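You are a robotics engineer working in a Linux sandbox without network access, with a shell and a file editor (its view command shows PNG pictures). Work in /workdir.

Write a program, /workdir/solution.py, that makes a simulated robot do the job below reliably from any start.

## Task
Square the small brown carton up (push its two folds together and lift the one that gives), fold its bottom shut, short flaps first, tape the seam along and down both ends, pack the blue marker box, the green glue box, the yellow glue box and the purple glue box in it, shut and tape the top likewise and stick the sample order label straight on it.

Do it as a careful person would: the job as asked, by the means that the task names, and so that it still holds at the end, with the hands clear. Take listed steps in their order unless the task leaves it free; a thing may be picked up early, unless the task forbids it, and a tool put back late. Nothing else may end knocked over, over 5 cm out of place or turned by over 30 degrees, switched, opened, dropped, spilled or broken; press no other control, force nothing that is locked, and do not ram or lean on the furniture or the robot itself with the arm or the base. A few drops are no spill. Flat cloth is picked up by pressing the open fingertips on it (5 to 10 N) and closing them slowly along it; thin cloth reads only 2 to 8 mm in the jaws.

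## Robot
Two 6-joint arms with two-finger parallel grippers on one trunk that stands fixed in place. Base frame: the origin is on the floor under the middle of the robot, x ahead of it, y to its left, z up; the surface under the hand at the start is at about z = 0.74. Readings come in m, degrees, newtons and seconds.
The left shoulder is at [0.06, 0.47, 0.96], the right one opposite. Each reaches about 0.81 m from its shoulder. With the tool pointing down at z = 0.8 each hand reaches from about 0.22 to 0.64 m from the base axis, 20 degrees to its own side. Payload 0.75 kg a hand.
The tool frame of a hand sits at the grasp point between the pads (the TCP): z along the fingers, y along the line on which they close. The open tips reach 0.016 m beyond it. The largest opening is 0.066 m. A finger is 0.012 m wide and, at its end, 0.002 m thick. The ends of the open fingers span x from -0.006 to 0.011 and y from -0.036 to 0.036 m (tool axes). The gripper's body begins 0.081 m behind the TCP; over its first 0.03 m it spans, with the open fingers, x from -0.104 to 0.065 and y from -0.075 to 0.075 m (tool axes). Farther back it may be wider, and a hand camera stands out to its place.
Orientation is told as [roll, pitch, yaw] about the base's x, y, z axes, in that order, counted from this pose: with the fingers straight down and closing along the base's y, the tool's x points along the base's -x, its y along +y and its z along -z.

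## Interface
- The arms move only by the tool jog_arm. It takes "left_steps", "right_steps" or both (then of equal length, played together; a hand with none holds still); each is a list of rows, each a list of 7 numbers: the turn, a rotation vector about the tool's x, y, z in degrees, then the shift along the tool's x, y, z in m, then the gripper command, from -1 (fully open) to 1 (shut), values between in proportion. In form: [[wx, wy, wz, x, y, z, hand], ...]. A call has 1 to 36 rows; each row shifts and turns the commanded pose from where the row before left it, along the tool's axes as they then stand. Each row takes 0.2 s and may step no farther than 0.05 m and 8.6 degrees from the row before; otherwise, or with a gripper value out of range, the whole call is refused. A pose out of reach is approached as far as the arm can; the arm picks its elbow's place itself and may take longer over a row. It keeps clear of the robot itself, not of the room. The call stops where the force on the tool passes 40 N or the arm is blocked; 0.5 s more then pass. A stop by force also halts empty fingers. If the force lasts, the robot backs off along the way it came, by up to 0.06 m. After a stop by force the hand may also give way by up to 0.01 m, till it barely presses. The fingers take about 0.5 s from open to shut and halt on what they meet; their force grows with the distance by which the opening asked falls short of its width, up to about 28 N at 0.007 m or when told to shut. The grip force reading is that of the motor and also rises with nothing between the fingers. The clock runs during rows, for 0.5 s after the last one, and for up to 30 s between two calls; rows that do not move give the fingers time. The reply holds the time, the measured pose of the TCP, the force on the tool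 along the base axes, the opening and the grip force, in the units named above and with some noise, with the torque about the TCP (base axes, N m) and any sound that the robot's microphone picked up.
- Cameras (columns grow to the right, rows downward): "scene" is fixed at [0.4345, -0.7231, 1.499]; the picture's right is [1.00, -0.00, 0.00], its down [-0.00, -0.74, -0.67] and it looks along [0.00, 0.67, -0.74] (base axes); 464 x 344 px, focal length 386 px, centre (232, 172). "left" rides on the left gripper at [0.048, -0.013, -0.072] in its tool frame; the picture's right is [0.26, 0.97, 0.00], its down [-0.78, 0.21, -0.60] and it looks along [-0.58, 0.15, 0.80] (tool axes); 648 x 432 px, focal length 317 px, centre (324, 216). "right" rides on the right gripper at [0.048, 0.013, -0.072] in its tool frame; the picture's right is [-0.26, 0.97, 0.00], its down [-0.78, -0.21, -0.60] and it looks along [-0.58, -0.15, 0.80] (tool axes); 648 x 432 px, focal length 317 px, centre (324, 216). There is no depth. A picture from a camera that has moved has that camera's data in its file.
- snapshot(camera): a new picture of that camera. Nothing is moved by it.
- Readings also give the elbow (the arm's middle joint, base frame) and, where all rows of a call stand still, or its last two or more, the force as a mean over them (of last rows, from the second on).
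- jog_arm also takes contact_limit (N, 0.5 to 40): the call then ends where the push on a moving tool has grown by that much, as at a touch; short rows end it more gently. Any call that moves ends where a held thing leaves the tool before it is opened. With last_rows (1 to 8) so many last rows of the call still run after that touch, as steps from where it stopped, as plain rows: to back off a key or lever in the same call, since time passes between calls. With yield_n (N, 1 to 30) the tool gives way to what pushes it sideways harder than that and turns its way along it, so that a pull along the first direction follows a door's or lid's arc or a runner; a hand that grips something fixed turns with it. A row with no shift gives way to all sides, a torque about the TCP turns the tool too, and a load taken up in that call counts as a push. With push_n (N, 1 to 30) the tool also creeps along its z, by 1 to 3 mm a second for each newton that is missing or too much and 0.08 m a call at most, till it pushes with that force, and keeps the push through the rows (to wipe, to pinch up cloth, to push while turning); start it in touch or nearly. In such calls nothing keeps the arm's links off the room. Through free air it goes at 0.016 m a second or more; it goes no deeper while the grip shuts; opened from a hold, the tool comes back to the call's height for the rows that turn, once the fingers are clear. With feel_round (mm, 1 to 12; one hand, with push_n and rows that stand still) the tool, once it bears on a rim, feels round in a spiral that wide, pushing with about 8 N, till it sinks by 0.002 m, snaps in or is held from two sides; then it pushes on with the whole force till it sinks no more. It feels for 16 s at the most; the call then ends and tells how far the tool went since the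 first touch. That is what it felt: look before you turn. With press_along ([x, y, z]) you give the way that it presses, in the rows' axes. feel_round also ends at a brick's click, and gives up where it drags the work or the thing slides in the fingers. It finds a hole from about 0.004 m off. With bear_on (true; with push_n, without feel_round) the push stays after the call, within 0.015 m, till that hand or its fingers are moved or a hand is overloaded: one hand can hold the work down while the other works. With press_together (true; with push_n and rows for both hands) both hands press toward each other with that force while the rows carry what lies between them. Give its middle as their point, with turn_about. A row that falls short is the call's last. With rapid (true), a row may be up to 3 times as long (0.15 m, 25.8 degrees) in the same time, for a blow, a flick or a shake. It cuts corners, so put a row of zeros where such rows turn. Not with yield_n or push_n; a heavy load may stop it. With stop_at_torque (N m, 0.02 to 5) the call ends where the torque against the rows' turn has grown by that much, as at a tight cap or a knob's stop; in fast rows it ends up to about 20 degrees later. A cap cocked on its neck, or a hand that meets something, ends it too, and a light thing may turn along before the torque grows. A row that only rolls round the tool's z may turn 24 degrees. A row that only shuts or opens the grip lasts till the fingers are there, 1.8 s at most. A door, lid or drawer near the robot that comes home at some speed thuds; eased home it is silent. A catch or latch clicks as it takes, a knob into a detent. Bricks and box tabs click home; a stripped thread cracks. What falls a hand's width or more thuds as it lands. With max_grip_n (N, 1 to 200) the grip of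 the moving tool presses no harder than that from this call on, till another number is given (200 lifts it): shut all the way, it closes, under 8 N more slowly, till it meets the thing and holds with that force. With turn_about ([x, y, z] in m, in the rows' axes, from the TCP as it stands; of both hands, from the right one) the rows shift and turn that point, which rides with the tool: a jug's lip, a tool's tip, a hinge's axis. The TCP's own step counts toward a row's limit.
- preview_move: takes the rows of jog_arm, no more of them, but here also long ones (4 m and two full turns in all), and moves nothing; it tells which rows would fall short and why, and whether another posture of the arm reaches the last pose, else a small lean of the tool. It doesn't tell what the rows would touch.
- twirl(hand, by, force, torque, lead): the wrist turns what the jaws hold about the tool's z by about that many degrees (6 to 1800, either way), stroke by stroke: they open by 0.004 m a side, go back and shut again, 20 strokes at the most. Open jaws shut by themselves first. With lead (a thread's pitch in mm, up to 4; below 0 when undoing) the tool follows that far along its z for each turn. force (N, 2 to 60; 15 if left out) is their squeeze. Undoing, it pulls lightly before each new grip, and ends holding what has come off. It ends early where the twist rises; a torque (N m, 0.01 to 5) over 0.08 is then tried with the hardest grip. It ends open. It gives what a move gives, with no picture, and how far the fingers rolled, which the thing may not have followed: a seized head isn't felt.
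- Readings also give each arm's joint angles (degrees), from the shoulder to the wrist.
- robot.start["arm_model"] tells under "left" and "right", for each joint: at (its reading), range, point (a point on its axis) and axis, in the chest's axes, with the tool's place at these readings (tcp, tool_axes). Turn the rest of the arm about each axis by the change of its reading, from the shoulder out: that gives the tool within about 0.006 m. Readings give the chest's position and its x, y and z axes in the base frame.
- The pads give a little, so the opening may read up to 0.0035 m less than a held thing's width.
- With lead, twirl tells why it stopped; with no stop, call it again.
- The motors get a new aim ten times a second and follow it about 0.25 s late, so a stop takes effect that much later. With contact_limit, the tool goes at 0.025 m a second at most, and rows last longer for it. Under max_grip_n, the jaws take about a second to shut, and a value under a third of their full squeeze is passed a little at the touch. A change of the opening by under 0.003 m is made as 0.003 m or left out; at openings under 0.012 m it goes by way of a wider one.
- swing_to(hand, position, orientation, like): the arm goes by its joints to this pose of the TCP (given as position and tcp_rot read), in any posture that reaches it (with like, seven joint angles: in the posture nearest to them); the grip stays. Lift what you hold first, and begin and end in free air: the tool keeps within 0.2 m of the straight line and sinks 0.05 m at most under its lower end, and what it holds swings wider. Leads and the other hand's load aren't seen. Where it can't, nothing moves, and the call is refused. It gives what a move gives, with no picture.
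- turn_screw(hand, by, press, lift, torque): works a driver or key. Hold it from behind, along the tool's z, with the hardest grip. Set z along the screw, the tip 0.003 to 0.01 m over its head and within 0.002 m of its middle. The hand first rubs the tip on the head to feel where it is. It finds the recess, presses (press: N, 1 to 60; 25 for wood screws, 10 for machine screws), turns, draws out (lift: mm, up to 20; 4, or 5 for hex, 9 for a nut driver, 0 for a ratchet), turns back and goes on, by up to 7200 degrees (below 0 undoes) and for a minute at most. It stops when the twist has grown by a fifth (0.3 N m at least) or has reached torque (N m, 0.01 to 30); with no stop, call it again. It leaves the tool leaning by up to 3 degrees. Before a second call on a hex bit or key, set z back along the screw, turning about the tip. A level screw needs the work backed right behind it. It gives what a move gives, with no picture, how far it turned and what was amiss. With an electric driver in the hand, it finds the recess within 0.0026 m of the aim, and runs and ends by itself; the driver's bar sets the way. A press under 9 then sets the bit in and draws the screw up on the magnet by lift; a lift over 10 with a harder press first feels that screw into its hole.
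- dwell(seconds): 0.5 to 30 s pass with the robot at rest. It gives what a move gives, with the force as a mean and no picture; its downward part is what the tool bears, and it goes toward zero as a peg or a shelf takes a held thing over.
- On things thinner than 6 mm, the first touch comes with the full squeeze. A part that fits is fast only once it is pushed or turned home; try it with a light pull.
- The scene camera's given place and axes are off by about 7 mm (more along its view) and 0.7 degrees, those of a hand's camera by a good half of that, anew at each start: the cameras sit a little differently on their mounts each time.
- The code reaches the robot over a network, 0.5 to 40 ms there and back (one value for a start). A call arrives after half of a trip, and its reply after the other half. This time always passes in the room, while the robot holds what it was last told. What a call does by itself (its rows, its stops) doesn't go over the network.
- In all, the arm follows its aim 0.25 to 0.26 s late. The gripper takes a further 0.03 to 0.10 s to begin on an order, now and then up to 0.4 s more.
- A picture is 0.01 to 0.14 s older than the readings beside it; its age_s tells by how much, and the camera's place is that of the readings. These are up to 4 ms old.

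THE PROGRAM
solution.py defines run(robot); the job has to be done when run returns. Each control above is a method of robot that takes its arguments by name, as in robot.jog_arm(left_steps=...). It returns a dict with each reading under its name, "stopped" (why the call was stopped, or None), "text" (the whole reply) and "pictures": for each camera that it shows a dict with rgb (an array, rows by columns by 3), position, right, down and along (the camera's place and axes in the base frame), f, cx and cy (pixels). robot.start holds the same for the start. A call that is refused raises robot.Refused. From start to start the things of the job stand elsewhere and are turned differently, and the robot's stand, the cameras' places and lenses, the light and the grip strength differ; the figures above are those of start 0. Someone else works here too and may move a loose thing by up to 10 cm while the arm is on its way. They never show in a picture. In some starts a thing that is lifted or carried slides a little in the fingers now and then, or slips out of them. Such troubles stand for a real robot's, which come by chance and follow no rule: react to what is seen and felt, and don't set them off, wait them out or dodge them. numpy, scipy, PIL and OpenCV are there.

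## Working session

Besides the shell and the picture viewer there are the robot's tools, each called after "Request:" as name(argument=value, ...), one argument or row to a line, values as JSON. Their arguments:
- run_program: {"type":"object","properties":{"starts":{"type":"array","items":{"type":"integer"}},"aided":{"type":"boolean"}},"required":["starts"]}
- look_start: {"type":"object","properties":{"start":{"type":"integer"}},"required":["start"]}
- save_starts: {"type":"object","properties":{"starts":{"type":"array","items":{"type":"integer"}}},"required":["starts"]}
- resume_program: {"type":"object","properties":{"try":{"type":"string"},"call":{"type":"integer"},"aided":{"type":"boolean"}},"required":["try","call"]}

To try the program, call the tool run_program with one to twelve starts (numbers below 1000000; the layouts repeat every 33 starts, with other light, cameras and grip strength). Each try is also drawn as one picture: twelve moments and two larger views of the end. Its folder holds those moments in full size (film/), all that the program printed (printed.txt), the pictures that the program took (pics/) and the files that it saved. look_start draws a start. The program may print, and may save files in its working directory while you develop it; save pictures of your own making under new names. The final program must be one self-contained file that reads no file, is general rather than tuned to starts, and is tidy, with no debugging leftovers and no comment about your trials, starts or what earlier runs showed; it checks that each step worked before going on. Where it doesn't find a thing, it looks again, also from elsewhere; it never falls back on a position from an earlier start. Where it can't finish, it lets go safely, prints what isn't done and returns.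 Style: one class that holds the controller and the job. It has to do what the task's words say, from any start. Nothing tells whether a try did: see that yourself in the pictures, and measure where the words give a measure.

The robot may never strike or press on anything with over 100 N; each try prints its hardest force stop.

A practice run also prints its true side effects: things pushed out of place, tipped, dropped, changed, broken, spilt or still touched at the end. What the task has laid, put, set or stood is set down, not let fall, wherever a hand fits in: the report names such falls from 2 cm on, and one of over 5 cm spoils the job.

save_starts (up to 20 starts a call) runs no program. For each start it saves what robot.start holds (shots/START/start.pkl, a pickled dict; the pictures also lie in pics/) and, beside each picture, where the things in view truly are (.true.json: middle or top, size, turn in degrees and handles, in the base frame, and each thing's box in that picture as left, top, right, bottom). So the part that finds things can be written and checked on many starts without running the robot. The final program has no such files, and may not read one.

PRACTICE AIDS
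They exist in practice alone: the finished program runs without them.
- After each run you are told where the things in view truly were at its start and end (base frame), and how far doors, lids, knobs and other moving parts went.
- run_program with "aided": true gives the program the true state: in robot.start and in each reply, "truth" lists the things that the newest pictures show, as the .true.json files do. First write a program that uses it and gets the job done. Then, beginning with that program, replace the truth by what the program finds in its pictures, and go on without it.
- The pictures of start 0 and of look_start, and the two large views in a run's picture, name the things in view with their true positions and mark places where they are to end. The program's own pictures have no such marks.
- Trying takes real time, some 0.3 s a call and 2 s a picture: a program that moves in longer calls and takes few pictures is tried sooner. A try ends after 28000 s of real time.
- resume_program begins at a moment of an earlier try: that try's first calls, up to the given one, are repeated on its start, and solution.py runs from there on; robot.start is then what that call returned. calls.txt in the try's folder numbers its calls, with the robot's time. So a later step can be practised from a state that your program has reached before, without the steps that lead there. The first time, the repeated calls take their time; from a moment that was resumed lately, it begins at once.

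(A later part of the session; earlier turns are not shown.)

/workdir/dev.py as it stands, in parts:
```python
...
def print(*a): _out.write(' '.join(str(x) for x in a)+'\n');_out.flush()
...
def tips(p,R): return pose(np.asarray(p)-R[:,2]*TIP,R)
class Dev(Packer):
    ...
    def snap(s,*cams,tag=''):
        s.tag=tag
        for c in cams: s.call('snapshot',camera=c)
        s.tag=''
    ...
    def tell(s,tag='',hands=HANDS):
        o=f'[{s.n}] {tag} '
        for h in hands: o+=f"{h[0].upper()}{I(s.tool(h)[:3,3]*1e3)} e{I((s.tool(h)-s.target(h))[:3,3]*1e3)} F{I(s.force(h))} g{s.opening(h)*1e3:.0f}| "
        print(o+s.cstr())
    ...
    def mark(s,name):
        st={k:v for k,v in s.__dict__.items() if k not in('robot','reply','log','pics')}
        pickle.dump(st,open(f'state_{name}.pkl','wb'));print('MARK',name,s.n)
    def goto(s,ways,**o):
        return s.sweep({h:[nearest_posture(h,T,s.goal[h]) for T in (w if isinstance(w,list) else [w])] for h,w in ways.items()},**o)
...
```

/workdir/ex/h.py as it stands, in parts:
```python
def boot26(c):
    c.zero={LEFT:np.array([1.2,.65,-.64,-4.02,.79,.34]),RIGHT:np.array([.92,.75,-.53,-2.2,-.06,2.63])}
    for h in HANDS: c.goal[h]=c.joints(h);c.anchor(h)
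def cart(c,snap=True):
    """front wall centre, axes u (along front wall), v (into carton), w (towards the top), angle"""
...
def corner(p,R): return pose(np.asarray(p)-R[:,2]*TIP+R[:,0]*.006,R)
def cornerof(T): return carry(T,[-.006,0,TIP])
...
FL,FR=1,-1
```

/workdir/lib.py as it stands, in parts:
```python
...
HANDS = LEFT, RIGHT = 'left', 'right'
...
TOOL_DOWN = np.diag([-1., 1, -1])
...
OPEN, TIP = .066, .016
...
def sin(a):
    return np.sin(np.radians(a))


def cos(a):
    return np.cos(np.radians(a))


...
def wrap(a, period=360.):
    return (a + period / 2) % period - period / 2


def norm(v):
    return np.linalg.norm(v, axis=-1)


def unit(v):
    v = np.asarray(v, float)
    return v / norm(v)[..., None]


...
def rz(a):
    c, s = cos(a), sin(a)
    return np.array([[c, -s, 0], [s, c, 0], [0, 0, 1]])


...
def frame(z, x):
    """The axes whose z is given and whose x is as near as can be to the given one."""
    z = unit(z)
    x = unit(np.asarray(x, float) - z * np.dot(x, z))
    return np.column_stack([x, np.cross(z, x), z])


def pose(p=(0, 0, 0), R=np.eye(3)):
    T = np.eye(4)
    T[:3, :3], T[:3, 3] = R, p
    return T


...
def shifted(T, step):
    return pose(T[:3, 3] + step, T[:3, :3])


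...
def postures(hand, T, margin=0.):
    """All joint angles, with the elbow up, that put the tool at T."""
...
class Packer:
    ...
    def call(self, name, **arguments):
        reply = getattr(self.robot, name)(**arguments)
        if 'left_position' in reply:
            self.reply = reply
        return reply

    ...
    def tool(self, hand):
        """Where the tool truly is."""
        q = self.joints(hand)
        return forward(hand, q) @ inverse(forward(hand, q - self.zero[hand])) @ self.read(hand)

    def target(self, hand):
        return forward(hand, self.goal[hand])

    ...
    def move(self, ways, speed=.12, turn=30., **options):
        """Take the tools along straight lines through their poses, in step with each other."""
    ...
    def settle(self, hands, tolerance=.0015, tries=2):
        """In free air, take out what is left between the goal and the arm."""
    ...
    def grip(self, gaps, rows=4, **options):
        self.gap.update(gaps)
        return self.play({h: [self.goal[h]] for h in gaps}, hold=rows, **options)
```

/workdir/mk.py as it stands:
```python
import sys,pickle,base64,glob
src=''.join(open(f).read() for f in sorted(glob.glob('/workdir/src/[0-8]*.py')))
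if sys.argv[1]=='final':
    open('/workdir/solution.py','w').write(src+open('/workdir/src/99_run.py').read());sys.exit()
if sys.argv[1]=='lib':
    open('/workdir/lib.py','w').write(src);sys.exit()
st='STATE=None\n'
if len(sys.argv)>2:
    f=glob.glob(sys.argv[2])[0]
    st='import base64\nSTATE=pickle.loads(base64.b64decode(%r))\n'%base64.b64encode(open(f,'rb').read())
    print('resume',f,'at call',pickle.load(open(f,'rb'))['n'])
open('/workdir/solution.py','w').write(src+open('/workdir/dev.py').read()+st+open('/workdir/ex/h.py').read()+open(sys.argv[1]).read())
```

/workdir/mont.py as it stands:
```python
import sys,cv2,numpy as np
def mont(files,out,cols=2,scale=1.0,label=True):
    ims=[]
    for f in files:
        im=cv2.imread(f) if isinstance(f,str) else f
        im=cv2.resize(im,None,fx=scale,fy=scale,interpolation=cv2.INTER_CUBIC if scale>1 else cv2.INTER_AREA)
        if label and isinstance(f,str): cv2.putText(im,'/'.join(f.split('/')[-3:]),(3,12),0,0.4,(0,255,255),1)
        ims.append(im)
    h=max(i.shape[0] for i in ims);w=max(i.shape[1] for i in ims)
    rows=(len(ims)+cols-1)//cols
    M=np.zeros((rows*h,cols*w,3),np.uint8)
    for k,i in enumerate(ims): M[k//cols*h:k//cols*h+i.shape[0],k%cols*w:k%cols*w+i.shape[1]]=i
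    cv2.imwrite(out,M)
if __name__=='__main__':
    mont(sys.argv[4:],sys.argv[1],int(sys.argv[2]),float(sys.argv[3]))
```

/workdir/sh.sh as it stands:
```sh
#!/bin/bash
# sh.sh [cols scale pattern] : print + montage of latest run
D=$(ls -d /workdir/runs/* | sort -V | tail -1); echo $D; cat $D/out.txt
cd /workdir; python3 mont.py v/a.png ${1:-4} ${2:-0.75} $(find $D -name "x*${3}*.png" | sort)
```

Request:
run_program(
  starts=[26],
  aided=true,
)

```text
start 26: the program ran to its end; ended at 44 s after 31 calls; force stops 0; side effects: sample strong is still touched; picture: runs/020_start26/film.png
truly, at the start (base frame, m): small brown carton middle [0.478, -0.049, 0.742], turned -84.0 degrees; blue marker box middle [0.68, 0.209, 0.76], turned -24.0 degrees; small brown carton inside top [0.433, -0.054, 0.828], turned -84.0 degrees; green glue box middle [0.718, 0.331, 0.761], turned 36.0 degrees; yellow glue box middle [0.544, 0.165, 0.754], turned -94.0 degrees; purple glue box middle [0.562, 0.355, 0.754], turned -4.0 degrees; sample order label middle [0.636, -0.388, 0.815], turned -79.0 degrees; small brown carton left bottom flap middle [0.385, -0.024, 0.749], turned to 0.0 degrees (shut 90.0, open 0.0); small brown carton front bottom flap middle [0.385, -0.059, 0.742], turned to 0.0 degrees (shut 90.0, open 0.0); small brown carton back bottom flap middle [0.402, -0.228, 0.752], turned to 0.0 degrees (shut 90.0, open 0.0); small brown carton left wall middle [0.474, -0.015, 0.749], turned to 2.0 degrees (shut 90.0, open 0.0); small brown carton back wall middle [0.496, -0.218, 0.752], turned to 178.0 degrees (shut 90.0, open 0.0); small brown carton left top flap middle [0.564, -0.005, 0.749], turned to 0.0 degrees (shut 90.0, open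 0.0); small brown carton front top flap middle [0.571, -0.04, 0.742], turned to 0.0 degrees (shut 90.0, open 0.0); small brown carton back top flap middle [0.589, -0.209, 0.752], turned to 0.0 degrees (shut 90.0, open 0.0)
truly, at the end (base frame, m): blue marker box middle [0.68, 0.209, 0.76], turned -24.0 degrees; small brown carton inside top [0.439, -0.062, 0.828], turned -86.0 degrees; green glue box middle [0.718, 0.331, 0.761], turned 36.0 degrees; yellow glue box middle [0.544, 0.166, 0.754], turned -94.0 degrees; purple glue box middle [0.562, 0.355, 0.754], turned -4.0 degrees; sample order label middle [0.636, -0.388, 0.815], turned -79.0 degrees; small brown carton left wall middle [0.48, -0.009, 0.792], turned to 32.9 degrees (shut 90.0, open 0.0); small brown carton left bottom flap middle [0.39, -0.015, 0.792], turned to 0.0 degrees (shut 90.0, open 0.0); small brown carton back wall middle [0.493, -0.201, 0.838], turned to 147.1 degrees (shut 90.0, open 0.0); small brown carton left top flap middle [0.57, -0.003, 0.792], turned to 0.0 degrees (shut 90.0, open 0.0); small brown carton back top flap middle [0.587, -0.194, 0.838], turned to 0.0 degrees (shut 90.0, open 0.0); small brown carton back bottom flap middle [0.4, -0.207, 0.838], turned to 0.0 degrees (shut 90.0, open 0.0); small brown carton front bottom flap middle [0.39, -0.065, 0.742], turned to 0.2 degrees (shut 90.0, open 0.0); small brown carton front top flap middle [0.577, -0.052, 0.742], turned to 0.0 degrees (shut 90.0, open 0.0); small brown carton right bottom flap middle [0.407, -0.257, 0.788], turned to 0.0 degrees (shut 90.0, open 0.0); label feeder middle [0.661, -0.383, 0.777], turned -79.0 degrees
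truly, parts that move: small brown carton left bottom flap turns from 90 (shut) to 0 (open) degrees: 0 at the start, 0 to 0 on the way, 0 at the end; small brown carton front bottom flap turns from 90 (shut) to 0 (open) degrees: 0 at the start, 0 to 0.2 on the way, 0.2 at the end; small brown carton back bottom flap turns from 90 (shut) to 0 (open) degrees: 0 at the start, 0 to 0 on the way, 0 at the end; small brown carton left wall turns from 90 (shut) to 0 (open) degrees: 2 at the start, 2 to 101.3 on the way, 32.9 at the end; small brown carton back wall turns from 90 (shut) to 0 (open) degrees: 178 at the start, 78.7 to 178 on the way, 147.1 at the end; small brown carton left top flap turns from 90 (shut) to 0 (open) degrees: 0 at the start, 0 to 0 on the way, 0 at the end; small brown carton front top flap turns from 90 (shut) to 0 (open) degrees: 0 at the start, 0 to 0 on the way, 0 at the end; small brown carton back top flap turns from 90 (shut) to 0 (open) degrees: 0 at the start, 0 to 0 on the way, 0 at the end
```

```bash
cd /workdir && ./sh.sh 3 0.8 ''
```

```text
/workdir/runs/020_start26
[8] down 0.009 L(465,94,760) e(1,0,2) F(-4,4,3) g66| R(510,-365,760) e(0,-1,0) F(-3,0,3) g66| B(478,-49,742) y-84 t0 LW2 
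[9] touch L(466,78,759) e(1,0,1) F(-5,5,1) g66| R(507,-351,758) e(-2,0,-2) F(4,-1,-3) g66| B(478,-52,742) y-84 t0 LW2 
[10] push L(466,80,757) e(1,3,-1) F(-4,8,2) g66| R(507,-347,757) e(-1,-8,-3) F(2,-6,-2) g66| B(479,-49,742) y-85 t0 LW2 
MARK push 10
[11] el 3 over 0.014 D 406 L(466,80,757) e(1,3,0) F(-6,8,2) g66| R(507,-347,770) e(0,-10,-5) F(6,-6,-4) g66| B(479,-49,745) y-85 t2 LW2 
[12] el 6 over 0.016 D 406 L(466,81,757) e(1,3,-1) F(-4,8,4) g66| R(507,-345,790) e(0,-11,-5) F(2,-7,-4) g66| B(479,-48,751) y-85 t4 LW2 
[13] el 9 over 0.02 D 406 L(466,81,757) e(1,3,-1) F(-4,9,3) g66| R(509,-342,813) e(3,-15,-3) F(0,-9,-2) g66| B(479,-47,757) y-85 t8 LW2 
[14] el 12 over 0.025 D 403 L(467,82,757) e(1,4,-1) F(-5,10,4) g66| R(509,-335,832) e(4,-16,-3) F(1,-9,-2) g66| B(480,-47,752) y-85 t5 LW15 
[15] el 13 over 0.03 D 393 L(467,82,757) e(2,4,-1) F(-5,9,5) g66| R(507,-323,839) e(3,-11,-2) F(2,-7,-1) g66| B(480,-48,742) y-85 t0 LW30 
[16] el 14 over 0.034 D 391 L(467,82,757) e(2,4,-1) F(-5,8,5) g66| R(507,-319,845) e(3,-13,-1) F(0,-8,-1) g66| B(480,-48,742) y-85 t0 LW33 
[17] el 15 over 0.038 D 388 L(467,82,756) e(2,4,-1) F(-5,8,4) g66| R(508,-314,853) e(4,-13,2) F(0,-9,0) g66| B(480,-48,742) y-85 t0 LW36 
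MARK snap 17
[18] th 50 D 375 L(467,86,757) e(2,4,0) F(4,1,1) g66| R(503,-291,882) e(1,-5,-2) F(0,-3,-3) g66| B(480,-47,745) y-85 t0 LW47 
[19] th 60 D 352 L(467,85,760) e(2,0,3) F(-1,0,6) g66| R(502,-266,900) e(2,-5,-1) F(0,-2,-2) g66| B(479,-51,746) y-85 t2 LW61 
[20] th 70 D 330 L(468,84,762) e(3,-1,7) F(-2,1,8) g66| R(499,-239,915) e(2,-4,2) F(-1,-3,-2) g66| B(480,-53,749) y-85 t3 LW74 
[23] th 80 D 306 L(468,84,764) e(3,-2,8) F(0,-1,9) g66| R(495,-209,923) e(1,-3,2) F(-5,-4,2) g66| B(480,-54,750) y-85 t4 LW85 
[24] th 90 D 280 L(468,84,764) e(3,-2,8) F(-2,1,9) g66| R(492,-178,925) e(1,-1,2) F(-6,-3,1) g66| B(480,-54,750) y-85 t4 LW96 
[25] th 95 D 267 L(468,84,764) e(3,-2,9) F(-2,0,10) g66| R(491,-163,924) e(1,-1,2) F(-6,-4,1) g66| B(480,-54,751) y-85 t4 LW101 
MARK up 27
[28] back L(468,84,764) e(3,-2,9) F(-2,0,10) g66| R(494,-192,924) e(2,-1,-1) F(6,2,-1) g66| LW91 
[29] back L(468,84,764) e(3,-2,9) F(-2,0,11) g66| R(498,-242,952) e(1,0,-3) F(3,1,-2) g66| LW33 
[31] later L(468,84,764) e(3,-2,9) F(-2,0,10) g66| R(498,-243,956) e(1,-1,1) F(3,1,-2) g66| LW33 
```

View /workdir/v/a.png

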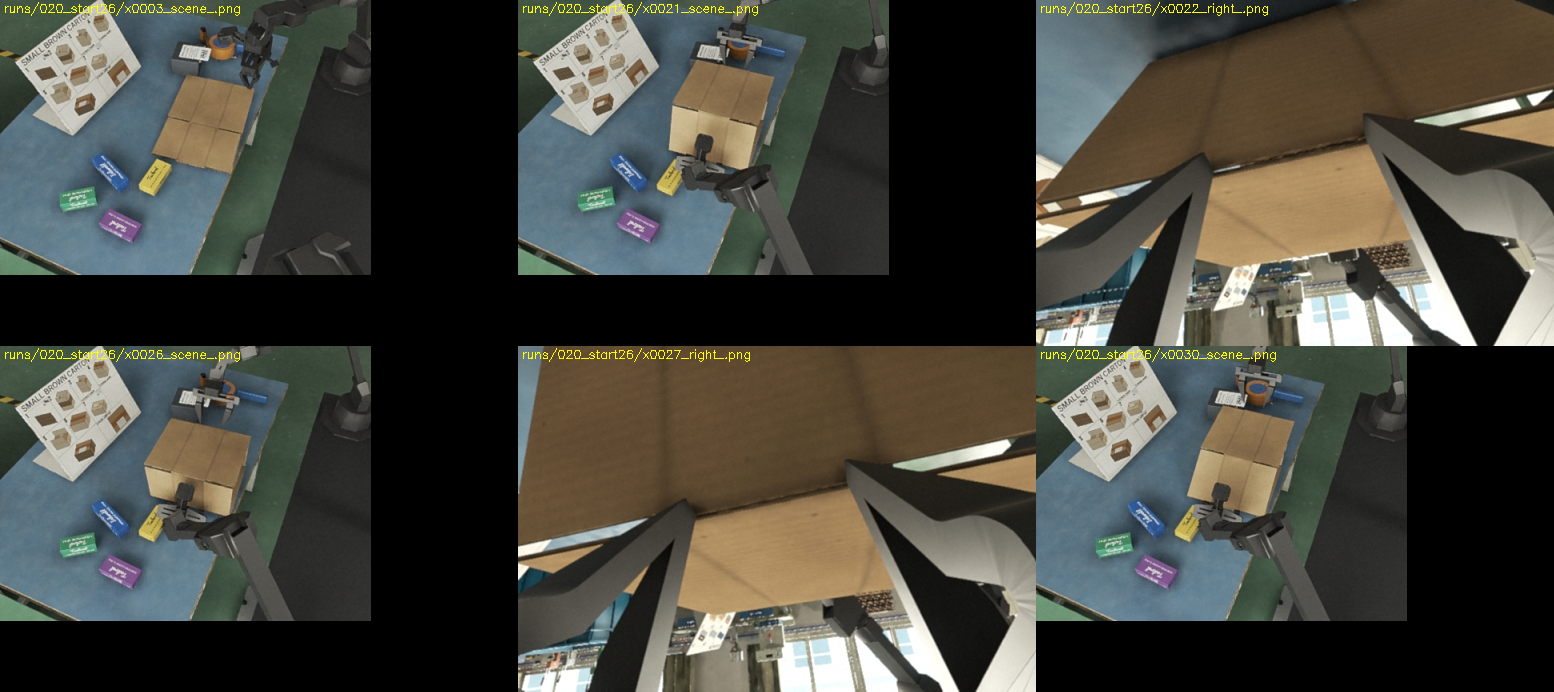

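```bash
cd /workdir && cat > ex/a9.py <<'E'
def job(c):
    o,u,v,w,th=cart(c);u=unit(u*[1,1,0]);w=np.cross(Z,u)
    c.tell('start')
    RR=tool(-u,30);H=np.array([.48,-.054,.74])+.12*u+.0035*Z;F=H-.24*u
    def at(th,R=RR,r=.17): return corner(H+r*(u*cos(th)+Z*sin(th)),R)
    c.call('dwell',seconds=15);c.tell('held')
    for th in (85,75,65,55,45,35,25):
        c.move({RIGHT:at(th,r=.168)},speed=.05);c.snap('scene');c.tell(f'back {th}')
    c.call('dwell',seconds=10);c.snap('scene');c.tell('later')
    c.move({LEFT:shifted(c.target(LEFT),.05*Z-.03*u)});c.snap('scene');c.tell('left off')
E
python3 mk.py ex/a9.py 'runs/020*/state_up.pkl'
```

```text
resume runs/020_start26/state_up.pkl at call 27
```

Request:
resume_program(
  try="runs/020_start26",
  call=27,
  aided=true,
)

```text
start 26: the program ran to its end; ended at 67 s after 20 calls; force stops 0; side effects: none; picture: runs/021_start26/film.png
truly, at the start (base frame, m): small brown carton middle [0.478, -0.049, 0.742], turned -84.0 degrees; blue marker box middle [0.68, 0.209, 0.76], turned -24.0 degrees; small brown carton inside top [0.433, -0.054, 0.828], turned -84.0 degrees; green glue box middle [0.718, 0.331, 0.761], turned 36.0 degrees; yellow glue box middle [0.544, 0.165, 0.754], turned -94.0 degrees; purple glue box middle [0.562, 0.355, 0.754], turned -4.0 degrees; sample order label middle [0.636, -0.388, 0.815], turned -79.0 degrees; small brown carton left bottom flap middle [0.385, -0.024, 0.749], turned to 0.0 degrees (shut 90.0, open 0.0); small brown carton front bottom flap middle [0.385, -0.059, 0.742], turned to 0.0 degrees (shut 90.0, open 0.0); small brown carton back bottom flap middle [0.402, -0.228, 0.752], turned to 0.0 degrees (shut 90.0, open 0.0); small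 brown carton left wall middle [0.474, -0.015, 0.749], turned to 2.0 degrees (shut 90.0, open 0.0); small brown carton back wall middle [0.496, -0.218, 0.752], turned to 178.0 degrees (shut 90.0, open 0.0); small brown carton left top flap middle [0.564, -0.005, 0.749], turned to 0.0 degrees (shut 90.0, open 0.0); small brown carton front top flap middle [0.571, -0.04, 0.742], turned to 0.0 degrees (shut 90.0, open 0.0); small brown carton back top flap middle [0.589, -0.209, 0.752], turned to 0.0 degrees (shut 90.0, open 0.0)
truly, at the end (base frame, m): blue marker box middle [0.68, 0.209, 0.76], turned -24.0 degrees; small brown carton inside top [0.437, -0.059, 0.828], turned -85.0 degrees; green glue box middle [0.718, 0.331, 0.761], turned 36.0 degrees; yellow glue box middle [0.54, 0.175, 0.754], turned -95.0 degrees; purple glue box middle [0.562, 0.355, 0.754], turned -4.0 degrees; sample order label middle [0.636, -0.388, 0.815], turned -79.0 degrees; small brown carton right wall middle [0.496, -0.242, 0.796], turned to 39.3 degrees (shut 90.0, open 0.0); small brown carton left wall middle [0.477, 0.0, 0.799], turned to 39.3 degrees (shut 90.0, open 0.0); small brown carton right bottom flap middle [0.406, -0.249, 0.796], turned to 0.0 degrees (shut 90.0, open 0.0); small brown carton right top flap middle [0.586, -0.234, 0.796], turned to 0.0 degrees (shut 90.0, open 0.0); small brown carton left bottom flap middle [0.387, -0.007, 0.799], turned to 0.0 degrees (shut 90.0, open 0.0); small brown carton left top flap middle [0.567, 0.007, 0.799], turned to 0.0 degrees (shut 90.0, open 0.0); small brown carton back wall middle [0.492, -0.186, 0.853], turned to 140.7 degrees (shut 90.0, open 0.0); label feeder middle [0.661, -0.383, 0.777], turned -79.0 degrees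; small brown carton back bottom flap middle [0.398, -0.193, 0.853], turned to 0.0 degrees (shut 90.0, open 0.0); small brown carton back top flap middle [0.585, -0.179, 0.853], turned to 0.0 degrees (shut 90.0, open 0.0)
truly, parts that move: small brown carton left bottom flap turns from 90 (shut) to 0 (open) degrees: 0 at the start, 0 to 0 on the way, 0 at the end; small brown carton front bottom flap turns from 90 (shut) to 0 (open) degrees: 0 at the start, 0 to 0.7 on the way, 0.6 at the end; small brown carton back bottom flap turns from 90 (shut) to 0 (open) degrees: 0 at the start, 0 to 0 on the way, 0 at the end; small brown carton left wall turns from 90 (shut) to 0 (open) degrees: 2 at the start, 2 to 102 on the way, 39.3 at the end; small brown carton back wall turns from 90 (shut) to 0 (open) degrees: 178 at the start, 78 to 178 on the way, 140.7 at the end; small brown carton left top flap turns from 90 (shut) to 0 (open) degrees: 0 at the start, 0 to 0 on the way, 0 at the end; small brown carton front top flap turns from 90 (shut) to 0 (open) degrees: 0 at the start, 0 to 0 on the way, -0 at the end; small brown carton back top flap turns from 90 (shut) to 0 (open) degrees: 0 at the start, 0 to 0 on the way, 0 at the end
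```

```bash
cd /workdir && ./sh.sh 4 0.8 ''
```

```text
/workdir/runs/021_start26
[28] start L(468,84,764) e(3,-2,9) F(-2,1,9) g66| R(491,-163,924) e(1,-1,2) F(-5,-4,2) g66| B(480,-54,751) y-85 t4 LW101 
[29] held L(468,84,764) e(3,-2,9) F(0,0,12) g66| R(491,-161,924) e(2,1,2) F(-3,-2,3) g66| LW102 
[31] back 85 L(468,84,764) e(3,-2,9) F(0,-1,11) g66| R(494,-202,924) e(2,0,2) F(6,2,2) g66| LW88 
[33] back 75 L(468,84,764) e(3,-2,9) F(-2,0,11) g66| R(496,-231,918) e(2,-1,1) F(6,0,2) g66| LW78 
[35] back 65 L(468,84,764) e(3,-2,9) F(-1,0,12) g66| R(497,-259,906) e(1,-1,-1) F(6,1,0) g66| LW68 
[37] back 55 L(468,84,764) e(3,-2,9) F(-1,-1,12) g66| R(498,-283,891) e(0,0,-1) F(0,0,3) g66| B(480,-54,750) y-85 t4 LW58 
[39] back 45 L(468,84,764) e(3,-2,9) F(0,1,11) g66| R(501,-305,873) e(1,0,-1) F(1,0,2) g66| LW48 
[41] back 35 L(468,84,764) e(3,-2,9) F(-1,0,11) g66| R(502,-323,850) e(0,0,-1) F(1,0,2) g66| LW40 
[43] back 25 L(468,84,764) e(3,-2,9) F(-1,-1,12) g66| R(502,-338,824) e(-1,1,-1) F(0,0,3) g66| LW40 
[45] later L(468,84,764) e(3,-2,9) F(0,0,12) g66| R(501,-338,822) e(-2,0,-4) F(-1,0,1) g66| LW39 
[47] left off L(460,117,800) e(-2,1,-5) F(4,-2,-4) g66| R(501,-338,822) e(-2,0,-4) F(-2,1,2) g66| LW39 
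```

```bash
cd /workdir && cat >> ex/h.py <<'E'
def down(p,yaw): return pose(p,rz(yaw)@TOOL_DOWN)
def movebox(c,name,to,yaw2):
    t=c.T[name];p=np.array(t['centre']);y=wrap(t['yaw'],180);p[2]=.74+.022
    c.goto({LEFT:down(p+.1*Z,y)});c.settle([LEFT]);c.move({LEFT:down(p,y)},speed=.1);c.grip({LEFT:0},rows=6,max_grip_n=10);c.tell('grip',[LEFT])
    q=np.array([*to,p[2]+.001]);c.move({LEFT:[down(p+.08*Z,y),down(q+.08*Z,yaw2),down(q,yaw2)]},speed=.15,turn=40);c.grip({LEFT:OPEN});c.move({LEFT:down(q+.1*Z,yaw2)},speed=.2)
def hook(p,u,tilt,along,gap=OPEN):
    """lower pad touches p, `along` from its tip; tool points along -u and down"""
    d=-u*sin(tilt)-Z*cos(tilt);n=-u*cos(tilt)+Z*sin(tilt)
    return tips(p+d*along+n*gap/2,frame(d,FR*np.cross(-n,d)*-1))
E
cat > ex/a10.py <<'E'
def job(c):
    boot26(c);c.snap('scene');movebox(c,'yellow glue box',(.40,.40),-60)
    o,u,v,w,th=cart(c);o[2]=.74
    RL=tool(u,17);TR=20
    def flat(dl,d,z,zl=.004): return {LEFT:corner(o-(.121+dl)*u+zl*Z,RL),RIGHT:hook(o+(.291+d)*u+(z+.006)*Z,u,TR,.005)}
    print(flat(0,0,0)[RIGHT][:3,0])
    c.goto(flat(.012,.012,.08,.08));c.move(flat(.012,.012,.008,.012),speed=.08);c.settle(HANDS);c.move(flat(.012,.012,0),speed=.03);c.tell('down');c.mark('down')
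    c.move(flat(-.004,.0,0),speed=.03);c.tell('touch')
    c.move(flat(-.004,-.008,0),speed=.03);c.tell('push')
    F=o-.121*u+.0035*Z
    def pad(): T=c.tool(RIGHT);return T[:3,3]+(T[:3,2]*(TIP-.005))+max((s*T[:3,1]*OPEN/2 for s in(1,-1)),key=lambda a:a@u)
    def D(): return norm(cornerof(c.tool(LEFT))-pad())
    for el,over in ((3,.012),(6,.016),(9,.02),(12,.025),(13,.03),(14,.034),(15,.038),(16,.042)):
        c.move({RIGHT:hook(F+(.412-over)*(u*cos(el)+Z*sin(el)),u,TR,.005)},speed=.04);c.tell(f'el {el} over {over} D {D()*1e3:.0f}')
        if D()<.39: break
    c.snap('scene',RIGHT);c.mark('snap')
    H=o+.12*u+.0035*Z
    full=OPEN*np.tan(np.radians(TR))
    def at(th,along): return hook(H+.17*(u*cos(th)+Z*sin(th))+.0035*Z+.002*u,u,TR,along)
    for th,tl,al in ((50,30,.008),(60,38,.016),(70,45,full),(82,45,full+.005)):
        c.move({RIGHT:at(th,al),LEFT:corner(o-.119*u+(.001+.012*sin(tl))*Z,tool(u,tl))},speed=.04);c.tell(f'th {th}')
    c.snap('scene',RIGHT)
    c.move({LEFT:shifted(c.target(LEFT),-.17*u+.08*Z)},speed=.15);c.snap('scene');c.tell('left off');c.mark('hooked')
    for top in (120,140,160):
        c.move({RIGHT:[at(t,full+.005) for t in range(90,top+1,10)]},speed=.08);c.snap('scene');c.tell(f'at {top}')
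        c.move({RIGHT:[at(t,full+.002) for t in range(top-10,79,-10)]+[shifted(at(80,full),.03*Z+.02*u),shifted(at(80,full),.05*Z+.08*u)]},speed=.08)
        o,u_,v,w,th=cart(c);c.tell('free');o[2]=.74;H=o+.12*u+.0035*Z
        c.move({RIGHT:[shifted(at(th,full),.03*Z+.01*u),shifted(at(th,full),.005*u),at(th,full+.003)]+[at(t,full+.005) for t in np.arange(th+5,90,8)]},speed=.08);c.snap('scene');c.tell('again')
E
python3 mk.py ex/a10.py
```

```text
(no output)
```

Request:
run_program(
  starts=[26],
  aided=true,
)

```text
start 26: the program ran to its end; ended at 37 s after 20 calls; force stops 0; side effects: sample carton is still touched; sample carton right is still touched; sample carton left is still touched; picture: runs/022_start26/film.png
truly, at the start (base frame, m): small brown carton middle [0.478, -0.049, 0.742], turned -84.0 degrees; blue marker box middle [0.68, 0.209, 0.76], turned -24.0 degrees; small brown carton inside top [0.433, -0.054, 0.828], turned -84.0 degrees; green glue box middle [0.718, 0.331, 0.761], turned 36.0 degrees; yellow glue box middle [0.544, 0.165, 0.754], turned -94.0 degrees; purple glue box middle [0.562, 0.355, 0.754], turned -4.0 degrees; sample order label middle [0.636, -0.388, 0.815], turned -79.0 degrees; small brown carton left bottom flap middle [0.385, -0.024, 0.749], turned to 0.0 degrees (shut 90.0, open 0.0); small brown carton front bottom flap middle [0.385, -0.059, 0.742], turned to 0.0 degrees (shut 90.0, open 0.0); small brown carton back bottom flap middle [0.402, -0.228, 0.752], turned to 0.0 degrees (shut 90.0, open 0.0); small brown carton left wall middle [0.474, -0.015, 0.749], turned to 2.0 degrees (shut 90.0, open 0.0); small brown carton back wall middle [0.496, -0.218, 0.752], turned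 to 178.0 degrees (shut 90.0, open 0.0); small brown carton left top flap middle [0.564, -0.005, 0.749], turned to 0.0 degrees (shut 90.0, open 0.0); small brown carton front top flap middle [0.571, -0.04, 0.742], turned to 0.0 degrees (shut 90.0, open 0.0); small brown carton back top flap middle [0.589, -0.209, 0.752], turned to 0.0 degrees (shut 90.0, open 0.0)
truly, at the end (base frame, m): blue marker box middle [0.68, 0.209, 0.76], turned -24.0 degrees; small brown carton inside top [0.433, -0.045, 0.838], turned -84.0 degrees; green glue box middle [0.718, 0.331, 0.761], turned 36.0 degrees; yellow glue box middle [0.4, 0.396, 0.754], turned 120.0 degrees; purple glue box middle [0.562, 0.355, 0.754], turned -4.0 degrees; sample order label middle [0.636, -0.388, 0.815], turned -79.0 degrees; small brown carton right wall middle [0.5, -0.251, 0.771], turned to 2.0 degrees (shut 90.0, open 0.0); small brown carton left wall middle [0.474, -0.012, 0.755], turned to 2.0 degrees (shut 90.0, open 0.0); small brown carton back wall middle [0.496, -0.215, 0.775], turned to 178.0 degrees (shut 90.0, open 0.0); small brown carton right bottom flap middle [0.41, -0.26, 0.771], turned to -0.0 degrees (shut 90.0, open 0.0); small brown carton left top flap middle [0.564, -0.003, 0.755], turned to 0.0 degrees (shut 90.0, open 0.0); small brown carton left bottom flap middle [0.385, -0.022, 0.755], turned to 0.0 degrees (shut 90.0, open 0.0); small brown carton back top flap middle [0.589, -0.205, 0.775], turned to 0.0 degrees (shut 90.0, open 0.0); small brown carton back bottom flap middle [0.403, -0.225, 0.775], turned to 0.0 degrees (shut 90.0, open 0.0); small brown carton front top flap middle [0.571, -0.038, 0.752], turned to -0.0 degrees (shut 90.0, open 0.0); small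 brown carton front bottom flap middle [0.385, -0.058, 0.752], turned to 0.0 degrees (shut 90.0, open 0.0)
truly, parts that move: small brown carton left bottom flap turns from 90 (shut) to 0 (open) degrees: 0 at the start, 0 to 0 on the way, 0 at the end; small brown carton front bottom flap turns from 90 (shut) to 0 (open) degrees: 0 at the start, 0 to 0 on the way, 0 at the end; small brown carton back bottom flap turns from 90 (shut) to 0 (open) degrees: 0 at the start, 0 to 0 on the way, 0 at the end; small brown carton left wall turns from 90 (shut) to 0 (open) degrees: 2 at the start, 2 to 2 on the way, 2 at the end; small brown carton back wall turns from 90 (shut) to 0 (open) degrees: 178 at the start, 178 to 178 on the way, 178 at the end; small brown carton left top flap turns from 90 (shut) to 0 (open) degrees: 0 at the start, 0 to 0 on the way, 0 at the end; small brown carton front top flap turns from 90 (shut) to 0 (open) degrees: 0 at the start, 0 to 0 on the way, -0 at the end; small brown carton back top flap turns from 90 (shut) to 0 (open) degrees: 0 at the start, 0 to 0 on the way, 0 at the end
```

```bash
cd /workdir && ./sh.sh 4 0.8 ''
```

```text
/workdir/runs/022_start26
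[7] grip L(544,167,761) e(0,2,-1) F(0,1,6) g52| B(478,-49,742) y-84 t0 LW2 
[0.995 0.1   0.   ]
[16] down L(464,95,757) e(0,1,0) F(-3,2,2) g66| R(509,-324,772) e(4,-1,5) F(-2,-1,1) g66| B(478,-49,742) y-84 t0 LW2 
MARK down 16
[17] touch L(467,80,758) e(2,2,0) F(-6,6,2) g66| R(506,-312,770) e(2,-1,2) F(-4,-2,3) g66| B(478,-50,742) y-84 t0 LW2 
[18] push L(467,80,758) e(2,2,0) F(-6,8,3) g66| R(508,-311,770) e(4,-8,2) F(-5,-7,3) g66| B(478,-49,742) y-84 t0 LW2 
[19] el 3 over 0.012 D 410 L(467,81,757) e(2,3,-1) F(-5,7,3) g66| R(507,-310,784) e(3,-11,-2) F(1,-6,-4) g66| B(478,-48,746) y-84 t2 LW2 
[20] el 6 over 0.016 D 410 L(468,81,757) e(2,3,-1) F(-6,8,4) g66| R(508,-308,803) e(5,-15,-3) F(0,-8,-4) g66| B(478,-48,752) y-84 t5 LW2 
Traceback (most recent call last):
  File "solution.py", line 340, in run
    try: job(c)
         ~~~^^^
  File "solution.py", line 392, in job
    c.move({RIGHT:hook(F+(.412-over)*(u*cos(el)+Z*sin(el)),u,TR,.005)},speed=.04);c.tell(f'el {el} over {over} D {D()*1e3:.0f}')
    ~~~~~~^^^^^^^^^^^^^^^^^^^^^^^^^^^^^^^^^^^^^^^^^^^^^^^^^^^^^^^^^^^^^^^^^^^^^^^
  File "solution.py", line 248, in move
    raise Trouble(f'the {hand} arm cannot follow its way')
<run_path>.Trouble: the right arm cannot follow its way
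```

```bash
cd /workdir && python3 mk.py lib && cat > /tmp/t.py <<'E'
import sys;sys.path.insert(0,'/workdir')
from lib import *
np.set_printoptions(precision=0,suppress=True,linewidth=200)
def tips(p,R): return pose(np.asarray(p)-R[:,2]*TIP,R)
o=np.array([.478,-.049,.74]);u=rz(-84)[:,0];H=o+.12*u
for f in(1,-1):
  for th in (2,15,40,90,140,160):
    p=H+.17*(u*cos(th)+Z*sin(th));d=-u*sin(20)-Z*cos(20);n=-u*cos(20)+Z*sin(20)
    T=tips(p+n*.033,frame(d,f*np.cross(n,d)));print(f,th,T[:3,0],postures(RIGHT,T))
E
python3 /tmp/t.py
```

```text
1 2 [-1. -0.  0.] [array([ 11.,  39.,  92.,  26.,  50., -12.]), array([  11.,   39.,   92., -154.,  -50.,  168.])]
1 15 [-1. -0.  0.] [array([12., 34., 91., 25., 55., -9.]), array([  12.,   34.,   91., -155.,  -55.,  171.])]
1 40 [-1. -0.  0.] [array([16., 29., 87., 22., 62., -0.])]
1 90 [-1. -0.  0.] [array([31., 33., 68., 19., 71., 20.]), array([  31.,   33.,   68., -161.,  -71., -160.])]
1 140 [-1. -0.  0.] [array([43., 53., 43., 17., 73., 33.]), array([  43.,   53.,   43., -163.,  -73., -147.])]
1 160 [-1. -0.  0.] [array([45., 62., 34., 16., 71., 35.]), array([  45.,   62.,   34., -164.,  -71., -145.])]
-1 2 [ 1.  0. -0.] [array([ 11.,  39.,  92.,  26.,  50., 168.]), array([  11.,   39.,   92., -154.,  -50.,  -12.])]
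-1 15 [ 1.  0. -0.] [array([ 12.,  34.,  91.,  25.,  55., 171.]), array([  12.,   34.,   91., -155.,  -55.,   -9.])]
-1 40 [ 1.  0. -0.] [array([  16.,   29.,   87., -158.,  -62.,   -0.])]
-1 90 [ 1.  0. -0.] [array([  31.,   33.,   68.,   19.,   71., -160.]), array([  31.,   33.,   68., -161.,  -71.,   20.])]
-1 140 [ 1.  0. -0.] [array([  43.,   53.,   43.,   17.,   73., -147.]), array([  43.,   53.,   43., -163.,  -73.,   33.])]
-1 160 [ 1.  0. -0.] [array([  45.,   62.,   34.,   16.,   71., -145.]), array([  45.,   62.,   34., -164.,  -71.,   35.])]
```

```bash
cd /workdir && sed -i 's/frame(d,FR\*np.cross(-n,d)\*-1)/frame(d,np.cross(n,d))/' ex/h.py && python3 mk.py ex/a10.py
```

```text
(no output)
```

Request:
run_program(
  starts=[26],
  aided=true,
)

```text
start 26: the program ran to its end; ended at 80 s after 50 calls; force stops 0; side effects: none; picture: runs/023_start26/film.png
truly, at the start (base frame, m): small brown carton middle [0.478, -0.049, 0.742], turned -84.0 degrees; blue marker box middle [0.68, 0.209, 0.76], turned -24.0 degrees; small brown carton inside top [0.433, -0.054, 0.828], turned -84.0 degrees; green glue box middle [0.718, 0.331, 0.761], turned 36.0 degrees; yellow glue box middle [0.544, 0.165, 0.754], turned -94.0 degrees; purple glue box middle [0.562, 0.355, 0.754], turned -4.0 degrees; sample order label middle [0.636, -0.388, 0.815], turned -79.0 degrees; small brown carton left bottom flap middle [0.385, -0.024, 0.749], turned to 0.0 degrees (shut 90.0, open 0.0); small brown carton front bottom flap middle [0.385, -0.059, 0.742], turned to 0.0 degrees (shut 90.0, open 0.0); small brown carton back bottom flap middle [0.402, -0.228, 0.752], turned to 0.0 degrees (shut 90.0, open 0.0); small brown carton left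 wall middle [0.474, -0.015, 0.749], turned to 2.0 degrees (shut 90.0, open 0.0); small brown carton back wall middle [0.496, -0.218, 0.752], turned to 178.0 degrees (shut 90.0, open 0.0); small brown carton left top flap middle [0.564, -0.005, 0.749], turned to 0.0 degrees (shut 90.0, open 0.0); small brown carton front top flap middle [0.571, -0.04, 0.742], turned to 0.0 degrees (shut 90.0, open 0.0); small brown carton back top flap middle [0.589, -0.209, 0.752], turned to 0.0 degrees (shut 90.0, open 0.0)
truly, at the end (base frame, m): blue marker box middle [0.68, 0.209, 0.76], turned -24.0 degrees; small brown carton inside top [0.416, 0.083, 0.828], turned -83.0 degrees; green glue box middle [0.718, 0.331, 0.761], turned 36.0 degrees; yellow glue box middle [0.4, 0.395, 0.754], turned 119.0 degrees; purple glue box middle [0.562, 0.355, 0.754], turned -4.0 degrees; sample order label middle [0.636, -0.388, 0.815], turned -79.0 degrees; small brown carton left wall middle [0.457, 0.123, 0.749], turned to 2.0 degrees (shut 90.0, open 0.0); small brown carton back wall middle [0.48, -0.081, 0.752], turned to 178.0 degrees (shut 90.0, open 0.0); small brown carton left top flap middle [0.546, 0.133, 0.749], turned to -0.1 degrees (shut 90.0, open 0.0); small brown carton left bottom flap middle [0.367, 0.113, 0.748], turned to 0.3 degrees (shut 90.0, open 0.0); small brown carton back top flap middle [0.573, -0.07, 0.751], turned to 0.4 degrees (shut 90.0, open 0.0); small brown carton back bottom flap middle [0.387, -0.091, 0.751], turned to 0.4 degrees (shut 90.0, open 0.0); small brown carton front top flap middle [0.554, 0.099, 0.742], turned to 0.4 degrees (shut 90.0, open 0.0); small brown carton front bottom flap middle [0.367, 0.077, 0.742], turned to 0.0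 degrees (shut 90.0, open 0.0); label feeder middle [0.661, -0.383, 0.777], turned -79.0 degrees; blue tape gun middle [0.534, -0.532, 0.769], turned 2.0 degrees
truly, parts that move: small brown carton left bottom flap turns from 90 (shut) to 0 (open) degrees: 0 at the start, 0 to 0.3 on the way, 0.3 at the end; small brown carton front bottom flap turns from 90 (shut) to 0 (open) degrees: 0 at the start, 0 to 0 on the way, 0 at the end; small brown carton back bottom flap turns from 90 (shut) to 0 (open) degrees: 0 at the start, 0 to 0.4 on the way, 0.4 at the end; small brown carton left wall turns from 90 (shut) to 0 (open) degrees: 2 at the start, 2 to 2 on the way, 2 at the end; small brown carton back wall turns from 90 (shut) to 0 (open) degrees: 178 at the start, 178 to 178 on the way, 178 at the end; small brown carton left top flap turns from 90 (shut) to 0 (open) degrees: 0 at the start, -2.3 to 0 on the way, -0.1 at the end; small brown carton front top flap turns from 90 (shut) to 0 (open) degrees: 0 at the start, 0 to 2.8 on the way, 0.4 at the end; small brown carton back top flap turns from 90 (shut) to 0 (open) degrees: 0 at the start, 0 to 0.4 on the way, 0.4 at the end
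```

```bash
cd /workdir && ./sh.sh 4 0.8 ''
```

```text
/workdir/runs/023_start26
[7] grip L(543,165,759) e(-1,0,-3) F(-1,2,5) g52| B(478,-49,742) y-84 t0 LW2 
[-0.995 -0.1   -0.   ]
[16] down L(466,91,761) e(3,-3,4) F(0,0,1) g66| R(503,-323,767) e(-2,0,0) F(0,0,1) g66| B(478,-49,742) y-84 t0 LW2 
MARK down 16
[17] touch L(466,79,758) e(1,2,0) F(-5,5,2) g66| R(505,-313,768) e(0,-1,0) F(-5,-3,2) g66| B(478,-50,742) y-84 t0 LW2 
[18] push L(467,81,757) e(2,3,-1) F(-4,8,2) g66| R(507,-310,767) e(3,-7,0) F(-3,-6,1) g66| B(479,-48,742) y-84 t0 LW2 
[19] el 3 over 0.012 D 410 L(467,81,757) e(2,3,-1) F(-4,9,2) g66| R(506,-309,781) e(2,-10,-5) F(0,-7,-4) g66| B(479,-48,746) y-84 t2 LW2 
[20] el 6 over 0.016 D 410 L(467,82,757) e(2,4,-1) F(-5,9,4) g66| R(506,-307,803) e(4,-14,-4) F(0,-8,-4) g66| B(479,-47,752) y-84 t5 LW2 
[21] el 9 over 0.02 D 410 L(467,82,757) e(2,4,-1) F(-5,9,5) g66| R(506,-304,823) e(4,-18,-4) F(1,-10,-3) g66| B(479,-46,758) y-84 t8 LW2 
[22] el 12 over 0.025 D 410 L(468,83,757) e(3,5,-1) F(-6,11,6) g66| R(507,-300,843) e(6,-22,-3) F(-1,-12,-1) g66| B(480,-45,764) y-84 t11 LW2 
[23] el 13 over 0.03 D 410 L(468,83,757) e(3,5,-1) F(-6,11,7) g66| R(508,-298,848) e(8,-26,-3) F(1,-16,-1) g66| B(480,-44,766) y-84 t12 LW2 
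[24] el 14 over 0.034 D 410 L(469,84,756) e(4,6,-1) F(-6,10,7) g66| R(509,-296,855) e(9,-30,-2) F(0,-16,0) g66| B(481,-43,768) y-84 t12 LW2 
[25] el 15 over 0.038 D 410 L(469,84,757) e(4,7,-1) F(-7,12,8) g66| R(510,-294,861) e(11,-33,-1) F(0,-20,1) g66| B(482,-42,769) y-84 t13 LW2 
[26] el 16 over 0.042 D 410 L(470,85,757) e(5,8,-1) F(-6,12,8) g66| R(511,-292,867) e(12,-36,0) F(0,-22,1) g66| B(482,-41,771) y-84 t14 LW2 
MARK snap 28
[29] th 50 L(471,91,758) e(6,9,0) F(4,4,2) g66| R(506,-268,897) e(8,-18,1) F(1,-10,0) g66| LW2 
[30] th 60 L(469,89,757) e(5,5,0) F(4,1,2) g66| R(497,-227,905) e(2,-2,0) F(-5,-4,0) g66| LW2 
[31] th 70 L(469,90,757) e(5,5,0) F(-1,6,4) g66| R(501,-207,917) e(9,-12,7) F(-3,-11,5) g66| LW2 
[32] th 82 L(469,91,756) e(5,6,0) F(-4,8,8) g66| R(514,-197,928) e(25,-39,14) F(-3,-25,13) g66| FT3 LT-2 LW2 
[36] left off L(446,254,834) e(-1,0,-2) F(3,-2,-3) g66| R(489,-159,916) e(0,0,1) F(-3,-2,0) g66| LW2 
MARK hooked 36
[38] at 120 L(446,254,835) e(-2,0,-2) F(4,-2,-3) g66| R(477,-51,895) e(-1,0,1) F(-7,-5,-2) g66| LW2 
[40] free L(446,255,835) e(-2,1,-1) F(3,0,-3) g66| R(498,-246,966) e(0,0,-3) F(5,2,-1) g66| LW2 
[43] again L(446,255,837) e(-2,1,0) F(2,-1,-2) g66| R(491,-137,916) e(-1,-1,0) F(-6,-4,-2) g66| LW2 
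[45] at 140 L(446,255,837) e(-2,1,1) F(3,-1,-2) g66| R(478,3,857) e(0,0,1) F(-7,-6,1) g66| LW2 
[47] free L(446,255,838) e(-2,1,1) F(2,0,-2) g66| R(501,-239,965) e(-1,-1,-3) F(7,3,0) g66| LW2 
[50] again L(446,255,839) e(-1,1,2) F(2,0,-2) g66| R(492,-137,916) e(0,-1,0) F(-6,-3,-1) g66| LW2 
Traceback (most recent call last):
  File "solution.py", line 340, in run
    try: job(c)
         ~~~^^^
  File "solution.py", line 403, in job
    c.move({RIGHT:[at(t,full+.005) for t in range(90,top+1,10)]},speed=.08);c.snap('scene');c.tell(f'at {top}')
    ~~~~~~^^^^^^^^^^^^^^^^^^^^^^^^^^^^^^^^^^^^^^^^^^^^^^^^^^^^^^^^^^^^^^^^^
  File "solution.py", line 248, in move
    raise Trouble(f'the {hand} arm cannot follow its way')
<run_path>.Trouble: the right arm cannot follow its way
```

```bash
cd /workdir && cat > ex/a11.py <<'E'
def job(c):
    boot26(c);c.snap('scene');movebox(c,'yellow glue box',(.40,.40),-60)
    o,u,v,w,th=cart(c);o[2]=.74
    zr=.009;TR=20
    RL=tool(u,17);RR=tool(-u,30)
    def flat(dl,d,z,zl=.004): return {LEFT:corner(o-(.121+dl)*u+zl*Z,RL),RIGHT:corner(o+(.291+d)*u+z*Z,RR)}
    c.goto(flat(.012,.012,.08,.08));c.move(flat(.012,.012,zr+.008,.012),speed=.08);c.settle(HANDS);c.move(flat(.012,.012,zr),speed=.03);c.tell(f'down {zr}')
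    c.move(flat(-.004,.0,zr),speed=.03);c.move(flat(-.004,-.012,zr),speed=.03);c.tell('push')
    F=o-.121*u+.0035*Z
    def D(): return norm(cornerof(c.tool(LEFT))-cornerof(c.tool(RIGHT)))
    for el,over in ((4,.016),(9,.022),(12,.027),(14,.034),(16,.042)):
        c.move({RIGHT:corner(F+(.412-over)*(u*cos(el)+Z*sin(el)),RR)},speed=.04);c.tell(f'el {el} over {over} D {D()*1e3:.0f}')
        if D()<.395: break
    H=o+.12*u+.0035*Z
    def arc(th): p=H+.17*(u*cos(th)+Z*sin(th));return corner(p,RR)
    c.move({RIGHT:[shifted(arc(t),-.006*u) for t in(45,55,65)],LEFT:[corner(o-.121*u+(.001+.012*sin(tl))*Z,tool(u,tl)) for tl in(25,35,42)]},speed=.05);c.snap('scene');c.tell('open')
    c.move({RIGHT:[arc(t) for t in(55,45,35,25)]+[shifted(arc(20),.015*u),shifted(arc(20),.02*u+.08*Z)]},speed=.06)
    o,u_,v,w,th=cart(c);c.tell('free');o[2]=.74;H=o+.12*u+.0035*Z
    full=OPEN*np.tan(np.radians(TR))
    def at(th,along): return hook(H+.17*(u*cos(th)+Z*sin(th))+.0035*Z+.002*u,u,TR,along)
    c.move({RIGHT:[shifted(at(th,full),.04*Z+.015*u),shifted(at(th,.015),.012*u)]+[at(t,np.interp(t,[40,65,82],[.015,full,full+.005])) for t in np.linspace(th+5,82,6)]},speed=.06);c.snap('scene',RIGHT);c.tell('hooked')
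    c.move({LEFT:shifted(c.target(LEFT),-.17*u+.08*Z)},speed=.15);c.snap('scene');c.tell('left off');c.mark('hooked')
    for top in (120,140,150):
        c.move({RIGHT:[at(t,full+.005) for t in range(90,top+1,10)]},speed=.08);c.snap('scene');c.tell(f'at {top}')
        c.move({RIGHT:[at(t,full+.002) for t in range(top-10,49,-10)]+[shifted(at(50,full),.03*Z+.02*u),shifted(at(50,full),.08*Z+.03*u)]},speed=.08)
        o,u_,v,w,th=cart(c);c.tell('free');o[2]=.74;H=o+.12*u+.0035*Z
        c.move({RIGHT:[shifted(at(th,full),.03*Z+.01*u),shifted(at(th,full),.005*u),at(th,full+.002)]+[at(t,full+.004) for t in np.arange(th+5,90,8)]},speed=.08);c.snap('scene');c.tell('again')
E
python3 mk.py ex/a11.py
```

```text
(no output)
```

Request:
run_program(
  starts=[26],
  aided=true,
)

```text
start 26: the program ran to its end; ended at 78 s after 42 calls; force stops 0; side effects: none; picture: runs/024_start26/film.png
truly, at the start (base frame, m): small brown carton middle [0.478, -0.049, 0.742], turned -84.0 degrees; blue marker box middle [0.68, 0.209, 0.76], turned -24.0 degrees; small brown carton inside top [0.433, -0.054, 0.828], turned -84.0 degrees; green glue box middle [0.718, 0.331, 0.761], turned 36.0 degrees; yellow glue box middle [0.544, 0.165, 0.754], turned -94.0 degrees; purple glue box middle [0.562, 0.355, 0.754], turned -4.0 degrees; sample order label middle [0.636, -0.388, 0.815], turned -79.0 degrees; small brown carton left bottom flap middle [0.385, -0.024, 0.749], turned to 0.0 degrees (shut 90.0, open 0.0); small brown carton front bottom flap middle [0.385, -0.059, 0.742], turned to 0.0 degrees (shut 90.0, open 0.0); small brown carton back bottom flap middle [0.402, -0.228, 0.752], turned to 0.0 degrees (shut 90.0, open 0.0); small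 brown carton left wall middle [0.474, -0.015, 0.749], turned to 2.0 degrees (shut 90.0, open 0.0); small brown carton back wall middle [0.496, -0.218, 0.752], turned to 178.0 degrees (shut 90.0, open 0.0); small brown carton left top flap middle [0.564, -0.005, 0.749], turned to 0.0 degrees (shut 90.0, open 0.0); small brown carton front top flap middle [0.571, -0.04, 0.742], turned to 0.0 degrees (shut 90.0, open 0.0); small brown carton back top flap middle [0.589, -0.209, 0.752], turned to 0.0 degrees (shut 90.0, open 0.0)
truly, at the end (base frame, m): small brown carton middle [0.473, 0.157, 0.742], turned -87.0 degrees; blue marker box middle [0.683, 0.209, 0.76], turned -25.0 degrees; green glue box middle [0.718, 0.331, 0.761], turned 36.0 degrees; yellow glue box middle [0.4, 0.395, 0.754], turned 119.0 degrees; purple glue box middle [0.562, 0.355, 0.754], turned -4.0 degrees; sample order label middle [0.636, -0.388, 0.815], turned -79.0 degrees; small brown carton left wall middle [0.469, 0.227, 0.813], turned to 53.4 degrees (shut 90.0, open 0.0); small brown carton left bottom flap middle [0.379, 0.222, 0.813], turned to 0.0 degrees (shut 90.0, open 0.0); small brown carton left top flap middle [0.559, 0.232, 0.813], turned to 0.0 degrees (shut 90.0, open 0.0); small brown carton front bottom flap middle [0.38, 0.151, 0.742], turned to 0.6 degrees (shut 90.0, open 0.0); small brown carton front top flap middle [0.567, 0.162, 0.742], turned to 0.2 degrees (shut 90.0, open 0.0); small brown carton back wall middle [0.479, 0.056, 0.882], turned to 126.6 degrees (shut 90.0, open 0.0); small brown carton back bottom flap middle [0.385, 0.05, 0.882], turned to 0.0 degrees (shut 90.0, open 0.0); small brown carton back top flap middle [0.573, 0.061, 0.882], turned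 to 0.0 degrees (shut 90.0, open 0.0); label feeder middle [0.661, -0.383, 0.777], turned -79.0 degrees; small brown carton right wall middle [0.483, -0.015, 0.811], turned to 53.4 degrees (shut 90.0, open 0.0)
truly, parts that move: small brown carton left bottom flap turns from 90 (shut) to 0 (open) degrees: 0 at the start, 0 to 0 on the way, 0 at the end; small brown carton front bottom flap turns from 90 (shut) to 0 (open) degrees: 0 at the start, 0 to 0.6 on the way, 0.6 at the end; small brown carton back bottom flap turns from 90 (shut) to 0 (open) degrees: 0 at the start, 0 to 0 on the way, 0 at the end; small brown carton left wall turns from 90 (shut) to 0 (open) degrees: 2 at the start, 2 to 130.4 on the way, 53.4 at the end; small brown carton back wall turns from 90 (shut) to 0 (open) degrees: 178 at the start, 49.6 to 178 on the way, 126.6 at the end; small brown carton left top flap turns from 90 (shut) to 0 (open) degrees: 0 at the start, 0 to 0 on the way, 0 at the end; small brown carton front top flap turns from 90 (shut) to 0 (open) degrees: 0 at the start, 0 to 0.2 on the way, 0.2 at the end; small brown carton back top flap turns from 90 (shut) to 0 (open) degrees: 0 at the start, 0 to 0 on the way, 0 at the end
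```

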